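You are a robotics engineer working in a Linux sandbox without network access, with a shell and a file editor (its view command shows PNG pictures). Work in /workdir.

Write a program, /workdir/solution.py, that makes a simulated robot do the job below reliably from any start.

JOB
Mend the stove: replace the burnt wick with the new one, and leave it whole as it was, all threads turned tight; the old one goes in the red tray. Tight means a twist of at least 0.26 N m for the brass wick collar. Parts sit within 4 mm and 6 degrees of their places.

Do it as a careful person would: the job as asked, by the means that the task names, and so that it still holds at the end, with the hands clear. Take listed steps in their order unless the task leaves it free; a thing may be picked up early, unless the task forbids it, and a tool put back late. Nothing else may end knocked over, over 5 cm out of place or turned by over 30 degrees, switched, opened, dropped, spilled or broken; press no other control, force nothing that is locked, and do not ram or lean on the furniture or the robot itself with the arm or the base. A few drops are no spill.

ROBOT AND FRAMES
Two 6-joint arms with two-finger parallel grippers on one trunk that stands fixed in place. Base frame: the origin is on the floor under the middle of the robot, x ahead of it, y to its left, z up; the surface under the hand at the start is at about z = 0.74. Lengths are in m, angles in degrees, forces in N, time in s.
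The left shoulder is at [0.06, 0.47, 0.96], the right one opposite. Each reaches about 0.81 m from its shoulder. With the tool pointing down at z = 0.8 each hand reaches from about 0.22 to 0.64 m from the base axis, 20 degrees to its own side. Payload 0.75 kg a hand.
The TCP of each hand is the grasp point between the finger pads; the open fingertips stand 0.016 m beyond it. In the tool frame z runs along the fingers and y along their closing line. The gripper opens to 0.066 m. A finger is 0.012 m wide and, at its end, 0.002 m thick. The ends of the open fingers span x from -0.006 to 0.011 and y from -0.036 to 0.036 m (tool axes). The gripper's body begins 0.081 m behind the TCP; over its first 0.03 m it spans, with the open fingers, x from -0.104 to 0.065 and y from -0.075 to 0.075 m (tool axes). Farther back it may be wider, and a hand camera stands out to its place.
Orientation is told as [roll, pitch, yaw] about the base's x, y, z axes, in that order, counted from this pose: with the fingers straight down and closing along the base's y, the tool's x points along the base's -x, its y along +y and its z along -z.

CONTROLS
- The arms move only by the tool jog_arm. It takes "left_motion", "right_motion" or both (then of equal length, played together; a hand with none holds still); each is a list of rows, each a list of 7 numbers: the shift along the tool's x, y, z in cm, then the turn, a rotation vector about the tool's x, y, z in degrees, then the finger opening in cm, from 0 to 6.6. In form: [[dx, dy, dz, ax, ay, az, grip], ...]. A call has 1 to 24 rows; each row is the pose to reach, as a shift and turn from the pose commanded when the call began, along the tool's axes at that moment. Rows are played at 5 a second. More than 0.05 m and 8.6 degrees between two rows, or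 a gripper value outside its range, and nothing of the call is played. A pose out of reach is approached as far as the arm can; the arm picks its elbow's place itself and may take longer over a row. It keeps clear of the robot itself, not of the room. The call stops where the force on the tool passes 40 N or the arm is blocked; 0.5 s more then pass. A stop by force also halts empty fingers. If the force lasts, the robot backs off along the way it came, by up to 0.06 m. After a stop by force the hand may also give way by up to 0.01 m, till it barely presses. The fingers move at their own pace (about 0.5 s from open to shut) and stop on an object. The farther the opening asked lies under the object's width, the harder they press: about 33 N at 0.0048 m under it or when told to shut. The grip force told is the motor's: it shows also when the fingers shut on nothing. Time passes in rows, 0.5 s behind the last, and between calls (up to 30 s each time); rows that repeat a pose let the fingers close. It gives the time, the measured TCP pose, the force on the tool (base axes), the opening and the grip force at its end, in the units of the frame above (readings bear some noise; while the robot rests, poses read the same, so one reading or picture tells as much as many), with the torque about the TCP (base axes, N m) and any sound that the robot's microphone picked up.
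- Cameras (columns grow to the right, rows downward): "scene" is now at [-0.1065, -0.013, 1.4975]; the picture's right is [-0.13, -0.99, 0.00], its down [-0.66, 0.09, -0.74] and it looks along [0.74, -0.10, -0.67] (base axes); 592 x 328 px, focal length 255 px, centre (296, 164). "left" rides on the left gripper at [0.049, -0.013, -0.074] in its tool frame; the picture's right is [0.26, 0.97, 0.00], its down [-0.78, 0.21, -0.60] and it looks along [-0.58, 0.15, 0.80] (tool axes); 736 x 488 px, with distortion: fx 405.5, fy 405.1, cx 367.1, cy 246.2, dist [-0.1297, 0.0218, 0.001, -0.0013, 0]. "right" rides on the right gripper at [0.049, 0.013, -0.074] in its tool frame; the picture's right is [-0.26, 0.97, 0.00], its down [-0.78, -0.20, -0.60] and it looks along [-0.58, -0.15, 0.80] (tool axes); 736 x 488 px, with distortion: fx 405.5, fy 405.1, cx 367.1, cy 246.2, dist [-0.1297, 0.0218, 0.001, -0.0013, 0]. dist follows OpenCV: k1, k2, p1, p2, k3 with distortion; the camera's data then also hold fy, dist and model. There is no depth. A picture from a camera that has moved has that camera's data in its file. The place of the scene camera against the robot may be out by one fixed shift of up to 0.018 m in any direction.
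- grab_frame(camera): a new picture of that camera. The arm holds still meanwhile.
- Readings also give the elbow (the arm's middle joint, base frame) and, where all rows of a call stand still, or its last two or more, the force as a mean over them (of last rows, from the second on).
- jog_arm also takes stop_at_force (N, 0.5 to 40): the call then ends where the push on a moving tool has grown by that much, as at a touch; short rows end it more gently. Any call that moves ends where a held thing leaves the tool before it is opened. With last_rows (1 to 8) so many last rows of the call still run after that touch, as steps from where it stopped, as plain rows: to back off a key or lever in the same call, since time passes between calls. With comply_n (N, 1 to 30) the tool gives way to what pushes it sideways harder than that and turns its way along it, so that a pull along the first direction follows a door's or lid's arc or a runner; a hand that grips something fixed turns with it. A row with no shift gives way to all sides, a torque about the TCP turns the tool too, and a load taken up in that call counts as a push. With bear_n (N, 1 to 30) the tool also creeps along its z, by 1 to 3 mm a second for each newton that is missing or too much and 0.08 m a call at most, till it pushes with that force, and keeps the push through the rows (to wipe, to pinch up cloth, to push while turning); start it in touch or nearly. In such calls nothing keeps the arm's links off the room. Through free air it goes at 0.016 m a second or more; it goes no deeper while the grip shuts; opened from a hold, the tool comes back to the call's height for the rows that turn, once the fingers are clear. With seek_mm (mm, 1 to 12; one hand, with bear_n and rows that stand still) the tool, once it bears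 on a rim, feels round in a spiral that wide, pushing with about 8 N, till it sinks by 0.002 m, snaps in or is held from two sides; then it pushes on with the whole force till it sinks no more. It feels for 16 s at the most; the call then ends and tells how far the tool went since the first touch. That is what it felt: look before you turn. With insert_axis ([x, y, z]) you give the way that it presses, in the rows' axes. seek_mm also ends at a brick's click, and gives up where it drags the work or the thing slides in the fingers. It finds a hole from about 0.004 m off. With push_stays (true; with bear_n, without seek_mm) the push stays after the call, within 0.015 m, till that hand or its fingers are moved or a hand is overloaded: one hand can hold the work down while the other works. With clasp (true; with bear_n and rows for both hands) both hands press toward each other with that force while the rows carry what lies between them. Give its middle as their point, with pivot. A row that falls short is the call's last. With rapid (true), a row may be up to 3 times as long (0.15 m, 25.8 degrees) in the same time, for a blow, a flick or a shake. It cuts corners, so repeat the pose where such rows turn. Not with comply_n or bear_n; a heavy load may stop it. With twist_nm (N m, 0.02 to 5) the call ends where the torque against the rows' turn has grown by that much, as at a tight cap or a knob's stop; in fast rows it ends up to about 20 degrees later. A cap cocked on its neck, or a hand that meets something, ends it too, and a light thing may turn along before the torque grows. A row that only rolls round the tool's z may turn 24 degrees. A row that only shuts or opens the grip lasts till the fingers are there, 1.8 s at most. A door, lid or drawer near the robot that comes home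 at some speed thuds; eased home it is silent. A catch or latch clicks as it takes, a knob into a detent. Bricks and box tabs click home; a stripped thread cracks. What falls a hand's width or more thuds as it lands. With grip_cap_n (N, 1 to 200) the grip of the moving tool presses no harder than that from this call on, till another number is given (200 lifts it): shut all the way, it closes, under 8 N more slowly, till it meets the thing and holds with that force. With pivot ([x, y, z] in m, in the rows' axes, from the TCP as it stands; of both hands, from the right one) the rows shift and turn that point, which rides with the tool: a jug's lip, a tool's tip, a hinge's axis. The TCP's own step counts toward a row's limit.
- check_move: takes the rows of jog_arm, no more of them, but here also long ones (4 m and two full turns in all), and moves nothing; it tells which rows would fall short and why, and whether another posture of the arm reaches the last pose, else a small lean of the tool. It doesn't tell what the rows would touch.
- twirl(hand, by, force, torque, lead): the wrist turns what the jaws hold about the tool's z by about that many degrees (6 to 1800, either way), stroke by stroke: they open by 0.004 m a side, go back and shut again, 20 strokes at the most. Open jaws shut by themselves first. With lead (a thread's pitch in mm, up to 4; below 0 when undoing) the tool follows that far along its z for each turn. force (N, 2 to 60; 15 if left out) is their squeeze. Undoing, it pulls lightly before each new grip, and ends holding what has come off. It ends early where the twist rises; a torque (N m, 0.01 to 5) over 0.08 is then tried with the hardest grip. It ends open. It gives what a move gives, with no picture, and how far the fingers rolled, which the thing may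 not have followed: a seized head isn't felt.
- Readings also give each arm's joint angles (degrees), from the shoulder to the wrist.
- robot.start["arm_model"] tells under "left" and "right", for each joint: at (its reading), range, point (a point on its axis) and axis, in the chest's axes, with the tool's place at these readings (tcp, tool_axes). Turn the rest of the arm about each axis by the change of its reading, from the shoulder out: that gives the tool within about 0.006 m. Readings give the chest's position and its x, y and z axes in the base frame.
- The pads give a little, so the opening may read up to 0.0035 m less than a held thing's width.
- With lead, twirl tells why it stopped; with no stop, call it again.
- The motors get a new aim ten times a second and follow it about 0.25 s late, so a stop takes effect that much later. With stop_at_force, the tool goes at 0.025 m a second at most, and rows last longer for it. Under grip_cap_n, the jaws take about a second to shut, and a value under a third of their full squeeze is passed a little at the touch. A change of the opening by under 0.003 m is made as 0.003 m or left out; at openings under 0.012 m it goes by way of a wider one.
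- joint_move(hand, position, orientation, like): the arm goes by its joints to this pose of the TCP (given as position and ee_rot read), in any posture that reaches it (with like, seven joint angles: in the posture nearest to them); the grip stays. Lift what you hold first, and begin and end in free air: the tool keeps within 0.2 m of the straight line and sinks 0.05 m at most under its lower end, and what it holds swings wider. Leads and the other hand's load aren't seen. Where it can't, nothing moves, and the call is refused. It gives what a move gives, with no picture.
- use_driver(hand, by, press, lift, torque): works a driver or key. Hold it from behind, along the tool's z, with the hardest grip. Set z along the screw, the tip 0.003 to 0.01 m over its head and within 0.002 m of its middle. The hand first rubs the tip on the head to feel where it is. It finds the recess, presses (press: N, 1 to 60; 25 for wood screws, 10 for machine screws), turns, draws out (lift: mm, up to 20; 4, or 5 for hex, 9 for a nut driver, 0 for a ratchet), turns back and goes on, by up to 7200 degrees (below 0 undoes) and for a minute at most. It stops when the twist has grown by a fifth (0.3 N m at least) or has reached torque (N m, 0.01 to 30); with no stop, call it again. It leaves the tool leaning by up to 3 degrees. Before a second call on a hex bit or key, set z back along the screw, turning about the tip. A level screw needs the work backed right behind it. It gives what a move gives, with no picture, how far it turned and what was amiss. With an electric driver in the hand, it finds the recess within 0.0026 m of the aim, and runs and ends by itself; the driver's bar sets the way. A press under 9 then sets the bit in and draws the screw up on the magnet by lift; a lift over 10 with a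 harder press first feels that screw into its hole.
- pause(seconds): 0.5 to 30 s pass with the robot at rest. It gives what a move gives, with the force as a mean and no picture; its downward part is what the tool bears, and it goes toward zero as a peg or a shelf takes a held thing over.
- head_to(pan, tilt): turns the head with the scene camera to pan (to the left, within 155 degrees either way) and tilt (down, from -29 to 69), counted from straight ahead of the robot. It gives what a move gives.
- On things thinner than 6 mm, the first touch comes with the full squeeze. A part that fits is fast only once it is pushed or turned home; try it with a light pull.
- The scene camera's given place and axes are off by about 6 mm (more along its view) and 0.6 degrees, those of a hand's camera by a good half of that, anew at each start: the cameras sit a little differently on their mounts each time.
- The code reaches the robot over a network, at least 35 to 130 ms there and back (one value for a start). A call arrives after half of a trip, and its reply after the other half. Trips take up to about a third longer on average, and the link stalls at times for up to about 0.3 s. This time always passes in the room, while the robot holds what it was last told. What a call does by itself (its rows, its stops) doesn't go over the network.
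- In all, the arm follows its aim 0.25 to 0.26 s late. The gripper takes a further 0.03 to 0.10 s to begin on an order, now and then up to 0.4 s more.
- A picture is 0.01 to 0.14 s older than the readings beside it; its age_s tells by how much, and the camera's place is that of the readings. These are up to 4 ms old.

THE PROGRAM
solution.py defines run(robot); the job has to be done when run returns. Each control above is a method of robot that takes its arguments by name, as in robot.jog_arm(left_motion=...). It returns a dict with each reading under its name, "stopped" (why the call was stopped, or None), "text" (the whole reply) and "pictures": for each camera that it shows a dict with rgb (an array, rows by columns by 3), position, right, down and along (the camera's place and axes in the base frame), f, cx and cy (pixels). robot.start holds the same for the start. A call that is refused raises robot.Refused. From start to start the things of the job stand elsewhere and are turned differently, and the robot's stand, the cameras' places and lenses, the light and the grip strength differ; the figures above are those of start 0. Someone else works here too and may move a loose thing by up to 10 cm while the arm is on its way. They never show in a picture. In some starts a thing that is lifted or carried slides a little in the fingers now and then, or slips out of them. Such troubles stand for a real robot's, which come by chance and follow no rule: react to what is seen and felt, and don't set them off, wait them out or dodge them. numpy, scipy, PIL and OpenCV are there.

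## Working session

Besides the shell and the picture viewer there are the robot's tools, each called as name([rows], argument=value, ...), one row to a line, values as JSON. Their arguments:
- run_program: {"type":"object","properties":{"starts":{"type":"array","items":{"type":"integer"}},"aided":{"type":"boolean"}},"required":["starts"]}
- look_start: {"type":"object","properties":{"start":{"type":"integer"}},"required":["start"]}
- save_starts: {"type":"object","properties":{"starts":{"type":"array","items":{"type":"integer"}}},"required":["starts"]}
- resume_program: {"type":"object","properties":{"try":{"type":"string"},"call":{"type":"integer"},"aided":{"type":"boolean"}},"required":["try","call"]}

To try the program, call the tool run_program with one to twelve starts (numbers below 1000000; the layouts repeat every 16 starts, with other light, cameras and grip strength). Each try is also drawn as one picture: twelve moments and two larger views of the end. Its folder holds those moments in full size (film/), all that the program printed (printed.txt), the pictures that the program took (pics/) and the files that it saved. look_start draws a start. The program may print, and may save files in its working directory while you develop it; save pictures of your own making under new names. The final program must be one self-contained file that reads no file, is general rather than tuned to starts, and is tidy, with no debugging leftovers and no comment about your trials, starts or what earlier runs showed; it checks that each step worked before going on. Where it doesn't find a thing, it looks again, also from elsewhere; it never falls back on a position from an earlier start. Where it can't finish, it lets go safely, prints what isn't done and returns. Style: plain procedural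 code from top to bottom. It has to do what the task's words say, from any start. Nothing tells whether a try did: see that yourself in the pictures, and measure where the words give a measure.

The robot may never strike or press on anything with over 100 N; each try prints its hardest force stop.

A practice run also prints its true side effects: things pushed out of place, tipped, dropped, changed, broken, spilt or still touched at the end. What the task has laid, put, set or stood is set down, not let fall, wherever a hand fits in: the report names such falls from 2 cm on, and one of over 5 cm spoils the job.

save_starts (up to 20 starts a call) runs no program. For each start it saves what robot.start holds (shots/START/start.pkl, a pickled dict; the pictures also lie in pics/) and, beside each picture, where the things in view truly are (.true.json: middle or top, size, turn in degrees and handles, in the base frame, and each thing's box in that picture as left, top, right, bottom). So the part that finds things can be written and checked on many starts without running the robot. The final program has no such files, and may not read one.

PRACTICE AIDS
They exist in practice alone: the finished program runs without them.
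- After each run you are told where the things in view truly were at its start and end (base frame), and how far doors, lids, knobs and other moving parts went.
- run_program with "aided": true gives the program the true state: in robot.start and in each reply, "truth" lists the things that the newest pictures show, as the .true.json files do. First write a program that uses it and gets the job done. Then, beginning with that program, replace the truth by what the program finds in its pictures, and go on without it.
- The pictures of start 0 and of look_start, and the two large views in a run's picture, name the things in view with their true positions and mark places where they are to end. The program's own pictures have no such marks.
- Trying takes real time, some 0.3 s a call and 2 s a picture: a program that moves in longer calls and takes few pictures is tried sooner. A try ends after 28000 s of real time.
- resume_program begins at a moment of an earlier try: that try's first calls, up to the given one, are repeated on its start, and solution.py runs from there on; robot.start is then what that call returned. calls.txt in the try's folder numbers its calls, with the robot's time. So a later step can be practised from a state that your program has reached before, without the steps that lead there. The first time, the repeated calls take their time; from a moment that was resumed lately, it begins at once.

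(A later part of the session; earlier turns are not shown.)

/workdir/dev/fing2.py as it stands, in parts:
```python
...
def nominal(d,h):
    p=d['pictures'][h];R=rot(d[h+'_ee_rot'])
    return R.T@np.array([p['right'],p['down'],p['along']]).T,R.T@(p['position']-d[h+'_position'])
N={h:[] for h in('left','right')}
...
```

```bash
cd /workdir; cat > dev/vis.py <<'EOF'
# ---------------------------------------------------------------- poses

def pose(position=(0, 0, 0), turn=(0, 0, 0)):
    """4x4 pose from a position and a rotation (matrix, or rotation vector in degrees)."""
    out = np.eye(4)
    turn = np.asarray(turn, float)
    out[:3, :3] = turn if turn.ndim == 2 else Rotation.from_rotvec(turn, degrees=True).as_matrix()
    out[:3, 3] = position
    return out


def apply(frame, points):
    return np.asarray(points, float) @ frame[:3, :3].T + frame[:3, 3]


def turn_of(frame):
    return Rotation.from_matrix(frame[:3, :3]).as_rotvec(degrees=True)


def unit(vectors):
    return vectors / (norm(vectors, axis=-1, keepdims=True) + 1e-12)


# ---------------------------------------------------------------- solids

COLOURS = dict(table=(135, 135, 135), green=(58, 118, 88), cream=(200, 190, 160), black=(26, 26, 28),
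               brass=(165, 120, 40), steel=(100, 100, 105), white=(215, 210, 202), burnt=(70, 55, 40),
               red=(150, 25, 20), pit=(20, 18, 15), unknown=(np.nan,) * 3)


def turned(*profile, at=np.eye(4)):
    """Solid of revolution from (radius mm, height mm, colour of the face up to the next point)."""
    points = np.array([p[:2] for p in profile], float) / 1000
    step = np.diff(points, axis=0)
    return dict(at=at, points=points, normals=unit(np.c_[step[:, 1], -step[:, 0]]),
                colours=np.array([COLOURS[p[2]] for p in profile[:-1]], float))


def hull(corners, colour, at=np.eye(4)):
    """Convex solid from its corners in mm."""
    shape = ConvexHull(np.array(corners, float) / 1000)
    edges = [shape.points[np.intersect1d(shape.simplices[a], shape.simplices[b])]
             for a in range(len(shape.simplices)) for b in shape.neighbors[a]
             if a < b and shape.equations[a, :3] @ shape.equations[b, :3] < 0.99]
    return dict(at=at, planes=np.unique(shape.equations.round(7), axis=0), edges=np.array(edges),
                colour=np.array(COLOURS[colour], float))


def box(xs, ys, zs, colour, at=np.eye(4)):
    return hull([(x, y, z) for x in xs for y in ys for z in zs], colour, at)


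def moved(frame, solids):
    return [dict(solid, at=frame @ solid['at']) for solid in solids]


def hit_turned(solid, eye, rays):
    """Depth, normal and colour where rays meet a solid of revolution, in its own frame."""
    (r0, z0), (r1, z1) = solid['points'][:-1].T, solid['points'][1:].T
    dx, dy, dz = rays.T[:, :, None]
    flat = np.abs(z1 - z0) < 1e-6
    slope = (r1 - r0) / np.where(flat, 1, z1 - z0)
    reach = r0 + slope * (eye[2] - z0)
    a = dx * dx + dy * dy - (slope * dz) ** 2
    b = eye[0] * dx + eye[1] * dy - reach * slope * dz
    c = eye[0] ** 2 + eye[1] ** 2 - reach ** 2
    with np.errstate(invalid='ignore', divide='ignore'):
        root = np.sqrt(b * b - a * c)
        depths = np.full(a.shape, np.inf)
        for t in ((-b - root) / a, (-b + root) / a):
            z = eye[2] + t * dz
            depths = np.where(~flat & (t > 0) & (t < depths) & ((z - z0) * (z - z1) <= 0), t, depths)
        t = (z0 - eye[2]) / dz
        r = np.hypot(eye[0] + t * dx, eye[1] + t * dy)
        depths = np.where(flat & (t > 0) & ((r - r0) * (r - r1) <= 0), t, depths)
    face, depth = depths.argmin(1), depths.min(1)
    outward = unit((eye + np.minimum(depth, 9)[:, None] * rays)[:, :2])
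    normals = solid['normals'][face]
    return depth, np.c_[outward * normals[:, :1], normals[:, 1]], solid['colours'][face]


def hit_hull(solid, eye, rays):
    """Depth, normal and colour where rays meet a convex solid, in its own frame."""
    planes = solid['planes']
    rate = rays @ planes[:, :3].T
    t = -(planes[:, :3] @ eye + planes[:, 3]) / np.where(np.abs(rate) < 1e-9, 1e-9, rate)
    entries = np.where(rate < 0, t, -np.inf)
    enter, leave = entries.max(1), np.where(rate >= 0, t, np.inf).min(1)
    depth = np.where((enter < leave) & (leave > 0), np.maximum(enter, 0), np.inf)
    return depth, planes[entries.argmax(1), :3], np.tile(solid['colour'], (len(rays), 1))


def cast(solids, rays, up):
    """Depth and shaded colour seen along rays; solids, rays and up are in the camera's frame."""
    depth = np.full(len(rays), np.inf)
    colour = np.tile(np.array(COLOURS['table'], float), (len(rays), 1))
    for solid in solids:
        axes = solid['at'][:3, :3]
        hit = hit_turned if 'points' in solid else hit_hull
        d, normals, c = hit(solid, -solid['at'][:3, 3] @ axes, rays @ axes)
        nearer = d < depth
        depth[nearer] = d[nearer]
        colour[nearer] = (c * (0.65 + 0.35 * (normals @ (up @ axes)))[:, None])[nearer]
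    return depth, colour


def edge_points(solid, spacing):
    """Points and tangents on a solid's creases and outline, about `spacing` radians of view apart."""
    frame = solid['at']
    eye = -frame[:3, 3] @ frame[:3, :3]
    points, tangents, lines = [], [], list(solid.get('edges', []))
    if 'points' in solid:
        for r, z in np.unique(solid['points'], axis=0):
            if r > 0:
                count = int(np.clip(2 * np.pi * r / (spacing * norm(eye - (0, 0, z))), 16, 200))
                angle = np.arange(count) * 2 * np.pi / count
                points.append(np.c_[r * np.cos(angle), r * np.sin(angle), np.full(count, z)])
                tangents.append(np.c_[-np.sin(angle), np.cos(angle), np.zeros(count)])
        for (r0, z0), (r1, z1), (nr, nz) in zip(solid['points'], solid['points'][1:], solid['normals']):
            cosine = (nr * r0 + nz * (z0 - eye[2])) / (nr * norm(eye[:2]) + 1e-12)
            if abs(cosine) < 1:
                for angle in np.arctan2(eye[1], eye[0]) + np.array([-1, 1]) * np.arccos(cosine):
                    lines.append(np.array([[r * np.cos(angle), r * np.sin(angle), z] for r, z in ((r0, z0), (r1, z1))]))
    for a, b in lines:
        across = norm(np.cross(unit(a - eye), unit(b - eye)))
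        count = int(round(across / spacing))
        if count:
            points.append(a + (b - a) * ((np.arange(count) + 0.5) / count)[:, None])
            tangents.append(np.tile(unit(b - a), (count, 1)))
    if not points:
        return np.zeros((0, 3)), np.zeros((0, 3))
    return apply(frame, np.vstack(points)), np.vstack(tangents) @ frame[:3, :3].T


# ---------------------------------------------------------------- pictures

OPPONENT = np.array([[1 / 3, 1 / 3, 1 / 3], [-1.2, 1.2, 0], [0.6, 0.6, -1.2]])


def prepare(picture):
    """Adds the lens data and colour gradients that edge fitting needs."""
    rgb = np.asarray(picture['rgb'], np.float32)
    view = dict(rgb=rgb, focal=np.array([picture['f'], picture.get('fy', picture['f'])]),
                centre=np.array([picture['cx'], picture['cy']]), dist=np.array(picture.get('dist', np.zeros(5)), float))
    light = cv2.GaussianBlur(rgb.mean(2), (0, 0), 8)[..., None] + 0.25 * np.percentile(rgb, 75)
    for name, blur in (('fine', 0.9), ('coarse', 2.2)):
        smooth = cv2.GaussianBlur(rgb, (0, 0), blur) @ OPPONENT.T.astype(np.float32)
        view[name] = [g * (2.5 * blur + 1) / light for g in np.gradient(smooth, axis=(1, 0))]
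    return view


def project(view, points):
    xy = points[..., :2] / np.maximum(points[..., 2:], 1e-3)
    x, y = xy[..., 0], xy[..., 1]
    k1, k2, p1, p2, k3 = view['dist']
    rr = np.minimum(x * x + y * y, 2.5)
    radial = 1 + rr * (k1 + rr * (k2 + rr * k3))
    bent = np.stack([x * radial + 2 * p1 * x * y + p2 * (rr + 2 * x * x),
                     y * radial + 2 * p2 * x * y + p1 * (rr + 2 * y * y)], -1)
    return bent * view['focal'] + view['centre']


def rays_through(view, pixels):
    (fx, fy), (cx, cy) = view['focal'], view['centre']
    lens = np.array([[fx, 0, cx], [0, fy, cy], [0, 0, 1]])
    flat = cv2.undistortPoints(np.array(pixels, float).reshape(-1, 1, 2), lens, view['dist'])[:, 0]
    return np.c_[flat, np.ones(len(flat))]


def in_picture(view, pixels, margin=3):
    height, width = view['rgb'].shape[:2]
    return ((pixels > margin) & (pixels < np.array([width, height]) - 1 - margin)).all(-1)


def visible_edges(view, solids, others, up, gap=7):
    """The edge points of solids that should show: 3D point, normal in the picture, expected colour step."""
    found = [edge_points(solid, gap / view['focal'][0]) for solid in solids]
    points, tangents = (np.vstack(part) for part in zip(*found))
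    pixels = project(view, points)
    keep = in_picture(view, pixels) & (points[:, 2] > 0.02)
    points, tangents, pixels = points[keep], tangents[keep], pixels[keep]
    normals = unit(project(view, points + 1e-4 * tangents) - pixels) @ [[0, 1], [-1, 0]]
    rays = points / points[:, 2:]
    aside = np.c_[1.2 * normals / view['focal'], np.zeros(len(points))]
    depth, colour = cast(solids + others, np.vstack([rays + aside, rays - aside]), up)
    depth, colour = depth.reshape(2, -1), colour.reshape(2, -1, 3)
    step = (colour[0] - colour[1]) @ OPPONENT.T / (colour.mean((0, 2)) + 35)[:, None]
    nearest = depth.min(0)
    keep = (nearest > points[:, 2] - 0.003) & (nearest < points[:, 2] + 0.012) & (norm(step, axis=1) > 0.2)
    return points[keep], normals[keep], unit(step[keep])


def response(view, scale, pixels, normals, steps):
    """How strongly the picture shows the expected colour step across each edge point (rows) at its pixels."""
    x, y = np.ascontiguousarray(np.moveaxis(pixels, -1, 0), np.float32)
    gx, gy = ((cv2.remap(g, x, y, cv2.INTER_LINEAR) * steps[:, None]).sum(-1) for g in view[scale])
    across = gx * normals[:, :1] + gy * normals[:, 1:]
    along = gy * normals[:, :1] - gx * normals[:, 1:]
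    return across - 0.7 * np.abs(along)


def freedoms(frame, shifts, turns):
    """One-sigma displacements (m, degrees) along and about a frame's axes, as twists."""
    axes, origin = frame[:3, :3].T, frame[:3, 3]
    twists = [np.r_[s * axis, 0, 0, 0] for s, axis in zip(np.broadcast_to(shifts, 3), axes) if s]
    twists += [np.radians(s) * np.r_[np.cross(origin, axis), axis]
               for s, axis in zip(np.broadcast_to(turns, 3), axes) if s]
    return np.array(twists).reshape(-1, 6)


def displacement(free, amounts, pivot):
    """The rigid motion that these amounts of the freedoms make, exact at the pivot."""
    twist = amounts @ free
    turn = Rotation.from_rotvec(twist[3:]).as_matrix()
    return pose(pivot + twist[:3] + np.cross(twist[3:], pivot) - turn @ pivot, turn)


def image_motion(view, points, free):
    """Pixels that each point moves per unit of each freedom."""
    shifted = points + 1e-3 * (free[:, None, :3] + np.cross(free[:, None, 3:], points))
    return np.moveaxis(project(view, shifted) - project(view, points), 0, -1) * 1e3


def refine(view, solids, others, up, free, pivot, amounts, reaches):
    """Pulls the model's edges onto the picture's; gives the amounts, the share that matched and its count."""
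    share, count, spread = 0.0, 0, np.eye(len(free))
    for reach in reaches:
        motion = displacement(free, amounts, pivot)
        points, normals, steps = visible_edges(view, moved(motion, solids), others, up)
        if len(points) < 8:
            return amounts, 0.0, 0, spread
        offsets = np.linspace(-reach, reach, 2 * int(max(2 * reach, 6)) + 1)
        pixels = project(view, points)
        profile = response(view, 'coarse' if reach > 7 else 'fine',
                           pixels[:, None] + offsets[:, None] * normals[:, None], normals, steps)
        peaks = np.where((profile[:, 1:-1] >= profile[:, :-2]) & (profile[:, 1:-1] > profile[:, 2:]), profile[:, 1:-1], 0)
        best = (np.sqrt(np.maximum(peaks, 0)) * np.exp(-0.5 * (offsets[1:-1] / reach) ** 2)).argmax(1)
        rows = np.arange(len(points))
        before, at, after = (profile[rows, best + k] for k in range(3))
        between = np.clip(0.5 * (before - after) / np.minimum(before - 2 * at + after, -1e-6), -1, 1)
        miss = offsets[best + 1] + between * (offsets[1] - offsets[0])
        strength = np.clip((peaks[rows, best] - 0.03) / 0.15, 0, 1)
        slopes = np.einsum('nak,na->nk', image_motion(view, points, free), normals)
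        change, width = np.zeros(len(free)), max(0.6, reach / 4)
        for _ in range(6):
            weights = strength / (1 + ((miss - slopes @ change) / width) ** 2) ** 2 / (2 * width) ** 2
            spread = inv(slopes.T @ (weights[:, None] * slopes) + np.eye(len(free)))
            change = spread @ (slopes.T @ (weights * miss) - amounts)
        amounts = amounts + change
        matched = strength * np.exp(-0.5 * ((miss - slopes @ change) / 1.0) ** 2)
        share, count = matched.mean(), matched.sum()
    return amounts, share, count, spread


def fit(view, solids, others, up, free, pivot, tries=3):
    """The displacement within the freedoms that lays the solids on the picture (all in the camera's frame)."""
    points, normals, steps = visible_edges(view, solids, others, up)
    if len(points) < 8:
        return dict(motion=np.eye(4), share=0.0, count=0, amounts=np.zeros(len(free)))
    pick = np.linspace(0, len(points) - 1, min(len(points), 250)).astype(int)
    points, normals, steps = points[pick], normals[pick], steps[pick]
    slopes = image_motion(view, points, free)
    drift = slopes.mean(0)
    scatter = drift @ drift.T + np.eye(2)
    span = np.clip(3 * np.sqrt(np.diag(scatter)), 3, 110)
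    grid = np.stack(np.meshgrid(*(np.arange(-(s // 3), s // 3 + 1) * 3 for s in span)), -1)
    shifts = grid.reshape(-1, 2)
    guesses = shifts @ inv(scatter) @ drift
    pixels = project(view, points)[:, None] + np.einsum('nak,gk->nga', slopes, guesses)
    scores = np.tanh(response(view, 'coarse', pixels, normals, steps) / 0.2).mean(0)
    scores = (scores - 0.004 * (guesses ** 2).sum(1)).reshape(grid.shape[:2])
    tops = np.flatnonzero(scores == maximum_filter(scores, 3))
    results = [refine(view, solids, others, up, free, pivot, guesses[k], (10, 7, 4))
               for k in tops[np.argsort(-scores.ravel()[tops])][:tries]]
    amounts = max(results, key=lambda r: r[1] - 0.002 * r[0] @ r[0])[0]
    amounts, share, count, spread = refine(view, solids, others, up, free, pivot, amounts, (5, 3, 2.5, 2))
    return dict(motion=displacement(free, amounts, pivot), share=share, count=count, amounts=amounts, spread=spread)
EOF
cat > dev/head.py <<'EOF'
import cv2
import numpy as np
from numpy.linalg import inv, norm
from scipy.ndimage import maximum_filter
from scipy.optimize import least_squares
from scipy.spatial import ConvexHull
from scipy.spatial.transform import Rotation
EOF
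cat > dev/tools.py <<'EOF'
import pickle,sys,time
exec(open('/workdir/dev/head.py').read());exec(open('/workdir/dev/vis.py').read())
np.set_printoptions(precision=4,suppress=True,linewidth=170)
R0=np.diag([-1.,1.,-1.])
def rot(rpy): return Rotation.from_euler('xyz',rpy,degrees=True).as_matrix()@R0
def campose(p):
    u,_,vt=np.linalg.svd(np.array([p['right'],p['down'],p['along']]).T);return pose(p['position'],u@vt)
MOUNT={'left':pose([0.0486,-0.013,-0.0743],Rotation.from_matrix([[0.2559,-0.7758,-0.5767],[0.9667,0.2053,0.1528],[0,-0.5966,0.8025]]).as_matrix()),
'right':pose([0.0486,0.013,-0.0743],Rotation.from_matrix([[-0.2559,-0.7758,-0.5767],[0.9667,-0.2053,-0.1528],[0,-0.5966,0.8025]]).as_matrix())}
def finger_cover(gap,m=1.0):
    out=[]
    for s in(1,-1):
        at=pose([0,s*gap/2,0])
        out.append(hull([(x,s*y,z) for x,y,z in [(8+m,-m,16+m),(-2-m,-m,16+m),(8+m,1.7+m,16+m),(-2-m,1.7+m,16+m),(-20-m,-m,-70),(-20-m,30,-70),(19.5+m,26+m,-40),(19.5+m,5-m,-40),(10,-m,-70),(19.5,30,-70)]],'unknown',at))
        out.append(hull([(x,s*y,z) for x,z in [(18,-34),(24+m,-38),(27.5+m,-45),(26+m,-53),(18,-70),(5,-70)] for y in (4.5-m,26+m)],'unknown',at))
    return out
def overlay(view,solids,others,up,img=None,scale=2,col=(255,0,255),gamma=0.7,gap=4):
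    if img is None: img=cv2.resize((255*(view['rgb']/255)**gamma).astype('uint8'),None,fx=scale,fy=scale,interpolation=cv2.INTER_CUBIC)
    if solids:
        pts,n,st=visible_edges(view,solids,others,up,gap)
        for u in project(view,pts): cv2.circle(img,tuple(np.round(((u+0.5)*scale-0.5)*16).astype(int)),12,col,-1,cv2.LINE_AA,4)
    return img
def sheet(imgs,out,cols=2):
    h=max(i.shape[0] for i in imgs);w=max(i.shape[1] for i in imgs);rows=(len(imgs)+cols-1)//cols
    W=np.zeros((h*rows,w*cols,3),'uint8')
    for k,i in enumerate(imgs): W[(k//cols)*h:(k//cols)*h+i.shape[0],(k%cols)*w:(k%cols)*w+i.shape[1]]=i
    cv2.imwrite(out,W[...,::-1])
def autocrop(img,view,solids,scale=2,pad=20):
    u=project(view,np.vstack([edge_points(s,0.02)[0] for s in solids]));lo=np.maximum((u.min(0)-pad)*scale,0).astype(int);hi=((u.max(0)+pad)*scale).astype(int)
    return img[lo[1]:hi[1],lo[0]:hi[0]]
EOF
cat > dev/geo.py <<'EOF'
G=dict(tr=86.,tz0=6.,tz1=10.,tzs=38.,tr2=81.,tz2=48.,tr3=72.,tz3=54.,cr=67.,cb=69.,cz0=62.,cz1=140.,cz2=148.,
 pr=82.,pri=77.,pz=172.,pz0=152.,pf=159.,ph=39.,nr=36.,nri=30.,nz=164.,rr=74.5,rri=63.,rz=165.,bw=3.5,bi=20.,bo=74.,bz=187.,
 hx=102.,hw=7.,hz0=108.,hz1=126.,kz=28.,kr=13.,k0=103.,k1=108.,fa=-50.,fz=36.,fr=12.,f0=88.,f1=97.,ft=0.)
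def stove(G):
    g=type('g',(),G)
    tank=[turned((0,0,'green'),(g.tr-4,0,'green'),(g.tr,g.tz0-2,'green'),(g.tr,g.tz0,'cream'),(g.tr,g.tz1,'green'),(g.tr,g.tzs,'green'),(g.tr2,g.tz2,'green'),(g.tr3,g.tz3,'green'),(g.cb,56,'green'),(0,56)),
          turned((0,g.k0,'brass'),(g.kr,g.k0,'brass'),(g.kr,g.k1,'brass'),(0,g.k1),at=pose([0,0,g.kz/1000],[0,-90,0])),
          turned((0,g.f0,'brass'),(g.fr,g.f0,'brass'),(g.fr,g.f1,'brass'),(0,g.f1),at=pose([0,0,g.fz/1000],[0,0,g.fa])@pose(turn=[0,-90+g.ft,0]))]
    chim=[turned((g.cb,56,'green'),(g.cb,g.cz0,'green'),(g.cr,g.cz0,'cream'),(g.cr,g.cz1,'green'),(g.cb,g.cz1,'green'),(g.cb,g.cz2,'cream'),(g.cr,152,'cream'),(g.nr,152,'black'),(g.nr,g.nz,'black'),(g.nri,g.nz,'black'),(g.nri,150,'unknown'),(0,150))]
    chim+=[box((-g.hw,g.hw),(s*66,s*g.hx),(g.hz0,g.hz1),'black') for s in(1,-1)]
    plate=[turned((g.ph,g.pz0,'green'),(g.pr,g.pz0,'green'),(g.pr,g.pz,'green'),(g.pri,g.pz,'green'),(g.pri,g.pf,'green'),(g.ph,g.pf,'green'),(g.ph,g.pz0))]
    rest=[turned((g.rr,g.pf,'black'),(g.rr,g.rz,'black'),(g.rri,g.rz,'black'),(g.rri,g.pf))]+[box((g.bi,g.bo),(-g.bw,g.bw),(g.rz,g.bz),'black',pose(turn=[0,0,45+90*k])) for k in range(4)]
    return tank+chim+plate+rest
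EOF
cat > dev/t1.py <<'EOF'
exec(open('dev/tools.py').read());exec(open('dev/geo.py').read())
L=pickle.load(open('runs/004_start4/log.pkl','rb'));ims=[]
C=pickle.load(open('dev/mounts.pkl','rb'))
for i in (4,5,6,7):
    l=L[i];v=prepare(l['pic']);cam=campose(l['pic']);c=C[(4,'left')]
    mt=pose(MOUNT['left'][:3,3]+c[:3]/1000+[0.003,0,0],MOUNT['left'][:3,:3]@pose(turn=c[3:])[:3,:3])
    O=inv(cam)@pose([0.55,0.3,0.74]);sol=moved(O,stove(G));oth=moved(inv(mt),finger_cover(0.066));up=O[:3,2]
    t=time.time();r=fit(v,sol,oth,up,freedoms(np.eye(4),0.008,3),O[:3,3]);print(time.time()-t,r['share'],r['count'],r['amounts'])
    s=moved(r['motion'],sol)
    ims.append(autocrop(overlay(v,s,oth,up),v,s)[::-1,::-1])
sheet(ims,'pics/m.png')
EOF
python3 dev/t1.py
```

```text
0.4655575752258301 0.24270854370934383 137.8584528269073 [-0.3739  0.7385 -0.0173 -1.0918 -0.2595 -0.6231]
0.4866056442260742 0.46133355106421914 267.1121260661829 [-0.5563 -0.0487 -0.3474 -0.5731  0.32   -0.9795]
0.4162261486053467 0.30896728566347964 160.04505397368246 [ 0.146  -0.023   0.2528 -0.693  -0.361  -1.1622]
0.4144890308380127 0.20836605884150664 102.09936883233826 [ 0.5199  0.1357  0.1076 -0.5792 -0.7364 -0.1047]
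```

View /workdir/pics/m.png

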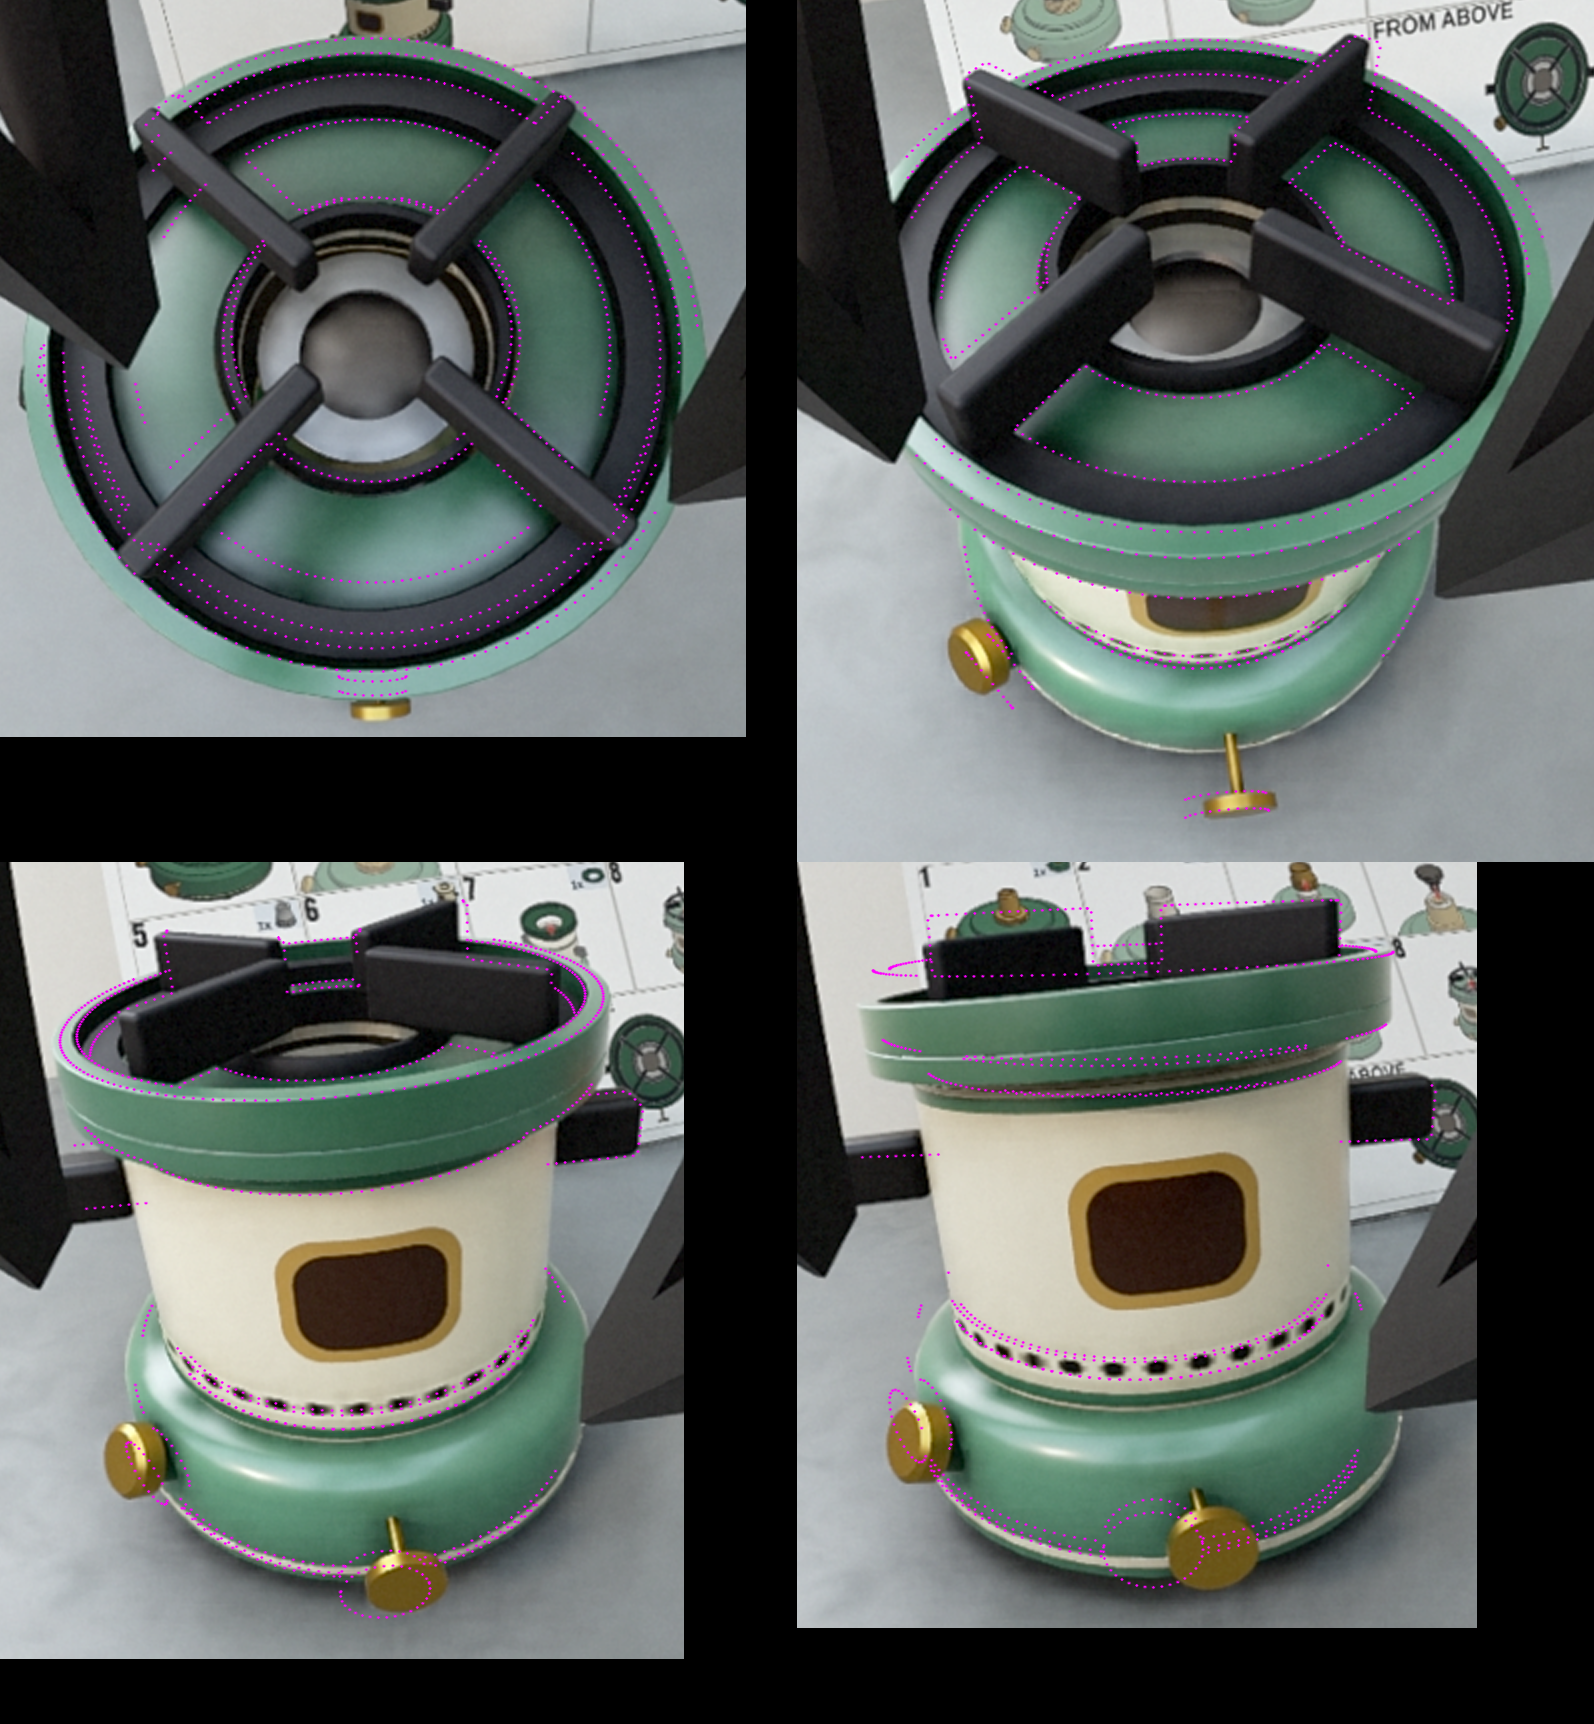

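```bash
cd /workdir; python3 - <<'EOF'
s=open('dev/vis.py').read()
s=s.replace("""    depth, colour = cast(solids + others, np.vstack([rays + aside, rays - aside]), up)
    depth, colour = depth.reshape(2, -1), colour.reshape(2, -1, 3)
    step = (colour[0] - colour[1]) @ OPPONENT.T / (colour.mean((0, 2)) + 35)[:, None]
    nearest = depth.min(0)
    keep = (nearest > points[:, 2] - 0.003) & (nearest < points[:, 2] + 0.012) & (norm(step, axis=1) > 0.2)
""","""    keep = cast(solids + others, rays, up)[0] > points[:, 2] - 0.0015
    points, normals, rays, aside = points[keep], normals[keep], rays[keep], aside[keep]
    colour = cast(solids + others, np.vstack([rays + aside, rays - aside]), up)[1].reshape(2, -1, 3)
    step = (colour[0] - colour[1]) @ OPPONENT.T / (colour.mean((0, 2)) + 35)[:, None]
    keep = norm(step, axis=1) > 0.2
""")
s=s.replace("for r, z in np.unique(solid['points'], axis=0):","for r, z in dict.fromkeys(map(tuple, solid['points'])):")
s=s.replace("""    edges = [shape.points[np.intersect1d(shape.simplices[a], shape.simplices[b])]
             for a in range(len(shape.simplices)) for b in shape.neighbors[a]
             if a < b and shape.equations[a, :3] @ shape.equations[b, :3] < 0.99]
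""","""    edges = sorted(tuple(np.intersect1d(shape.simplices[a], shape.simplices[b]))
                   for a in range(len(shape.simplices)) for b in shape.neighbors[a]
                   if a < b and shape.equations[a, :3] @ shape.equations[b, :3] < 0.99)
""").replace("edges=np.array(edges),","edges=shape.points[np.array(edges)],")
open('dev/vis.py','w').write(s)
EOF
cat >> dev/tools.py <<'EOF'
from scipy.spatial import cKDTree
MOUNTS=pickle.load(open('/workdir/dev/mounts.pkl','rb'))
def mount_of(start,h):
    c=MOUNTS[(start,h)];return pose(MOUNT[h][:3,3]+c[:3]/1000+[0.003,0,0],MOUNT[h][:3,:3]@pose(turn=c[3:])[:3,:3])
def bundle(views,model,G,names,reaches,sig=3.0,verbose=True):
    """views: dicts with v, O (object->camera), oth, [model]; refines G[names] and every O"""
    G0=dict(G);n=len(names)
    for reach in reaches:
        H=np.eye(n)/sig**2;b=np.array([G0[k]-G[k] for k in names])/sig**2;keep=[];sh=[]
        mods={}
        for w in views:
            m=w.get('model',model)
            if m not in mods: mods[m]=[m(G)]+[m(dict(G,**{k:G[k]+0.002})) for k in names]
            ms=mods[m];v,O=w['v'],w['O'];sp=7/v['focal'][0]
            allp=lambda s:np.vstack([edge_points(x,sp)[0] for x in moved(O,s)])
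            pts,nr,st=visible_edges(v,moved(O,ms[0]),w['oth'],w.get('up',O[:3,2]));A=allp(ms[0]);idx=cKDTree(A).query(pts)[1];u=project(v,pts)
            Jg=np.zeros((len(pts),n))
            for j in range(n):
                B=allp(ms[j+1])
                if len(B)==len(A): Jg[:,j]=np.clip(((project(v,B[idx])-u)*nr).sum(1)/0.002,-8,8)
            free=freedoms(O,0.01,5);Jp=np.einsum('nak,na->nk',image_motion(v,pts,free),nr)
            off=np.linspace(-reach,reach,2*int(max(2*reach,6))+1)
            pr=response(v,'coarse' if reach>7 else 'fine',u[:,None]+off[:,None]*nr[:,None],nr,st)
            pk=np.where((pr[:,1:-1]>=pr[:,:-2])&(pr[:,1:-1]>pr[:,2:]),pr[:,1:-1],0);be=(np.sqrt(np.maximum(pk,0))*np.exp(-.5*(off[1:-1]/reach)**2)).argmax(1);r=np.arange(len(pts))
            a0,a1,a2=(pr[r,be+k] for k in range(3));miss=off[be+1]+np.clip(.5*(a0-a2)/np.minimum(a0-2*a1+a2,-1e-6),-1,1)*(off[1]-off[0])
            s=np.clip((pk[r,be]-.03)/.15,0,1);wd=max(0.7,reach/2);W=s/(1+(miss/wd)**2)**2/4
            Hpp=Jp.T@(W[:,None]*Jp)+np.eye(6);Hpg=Jp.T@(W[:,None]*Jg);bp=Jp.T@(W*miss);Hi=inv(Hpp)
            H+=Jg.T@(W[:,None]*Jg)-Hpg.T@Hi@Hpg;b+=Jg.T@(W*miss)-Hpg.T@Hi@bp;keep.append((Hi,Hpg,bp,free));w['share']=(s*np.exp(-.5*miss**2)).mean();sh.append(w['share'])
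        d=np.linalg.solve(H,b) if n else np.zeros(0)
        for k,x in zip(names,d):G[k]+=x
        for w,(Hi,Hpg,bp,free) in zip(views,keep): w['O']=displacement(free,Hi@(bp-Hpg@d),w['O'][:3,3])@w['O']
        if verbose: print(reach,np.mean(sh).round(3),end='; ',flush=True)
    sd=np.sqrt(np.diag(inv(H)))
    print();print(', '.join(f'{k}={G[k]:.1f}'+('?' if s>0.5 else '') for k,s in zip(names,sd)))
EOF
cat > dev/t2.py <<'EOF'
exec(open('dev/tools.py').read());exec(open('dev/geo.py').read())
G.update(cz0=61.,cz1=143.,cz2=147.,ph=37.,nr=35.,rri=62.,bo=72.,bi=19.,fa=-47.,k0=106.,k1=110.,kr=11.,f0=93.,f1=101.,fr=11.)
views=[]
for run,st,y,ids in [('004_start4',4,0.3,(5,6,7)),('005_start1',1,.25,(4,5,6,7,8,9,10,11,12)),('005_start5',5,.3,(4,6,8,9,10,11))]:
    L=pickle.load(open(f'runs/{run}/log.pkl','rb'))
    for i in ids:
        l=L[i];v=prepare(l['pic']);O=inv(campose(l['pic']))@pose([0.55,y,0.74]);oth=moved(inv(mount_of(st,'left')),finger_cover(0.066))
        r=fit(v,moved(O,stove(G)),oth,O[:3,2],freedoms(np.eye(4),0.008,3),O[:3,3]);print(round(r['share'],2),end=' ')
        views.append(dict(v=v,O=r['motion']@O,oth=oth))
names=[k for k in G if k not in('pr','pz','bz','pz0','ft')]
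bundle(views,stove,G,names,[8,7,7,6,6,5,5,4,4,3,3,3,2,2]);print([round(w['share'],2) for w in views])
pickle.dump((G,[w['O'] for w in views]),open('dev/g1.pkl','wb'))
ims=[autocrop(overlay(w['v'],moved(w['O'],stove(G)),w['oth'],w['O'][:3,2]),w['v'],moved(w['O'],stove(G)),pad=8)[::-1,::-1] for w in (views[0],views[2])]
sheet(ims,'pics/m.png')
EOF
time python3 dev/t2.py
```

```text
0.37 0.39 0.34 0.38 0.42 0.41 0.42 0.36 0.33 0.4 0.44 0.41 0.43 0.43 0.41 0.4 0.41 0.47 8 0.336; 7 0.551; 7 0.636; 6 0.661; 6 0.672; 5 0.694; 5 0.688; 4 0.692; 4 0.693; 3 0.694; 3 0.695; 3 0.697; 2 0.697; 2 0.702; 
tr=85.2, tz0=15.4?, tz1=15.0?, tzs=36.6?, tr2=84.9, tz2=46.2, tr3=72.7?, tz3=54.5?, cr=69.2, cb=69.1, cz0=60.6, cz1=141.5, cz2=145.4, pri=76.1, pf=159.1, ph=38.4, nr=38.0, nri=30.0?, nz=161.5, rr=76.1, rri=64.2, rz=166.2, bw=3.2, bi=18.5, bo=73.4, hx=101.7, hw=6.6, hz0=107.0, hz1=126.7, kz=38.4, kr=10.8, k0=105.5, k1=109.5, fa=-48.6?, fz=35.1?, fr=6.6?, f0=88.2, f1=103.3
[np.float64(0.75), np.float64(0.64), np.float64(0.67), np.float64(0.72), np.float64(0.68), np.float64(0.66), np.float64(0.72), np.float64(0.71), np.float64(0.71), np.float64(0.72), np.float64(0.7), np.float64(0.72), np.float64(0.73), np.float64(0.67), np.float64(0.71), np.float64(0.7), np.float64(0.71), np.float64(0.7)]
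real	1m8.546s
user	1m31.461s
sys	0m0.475s
```

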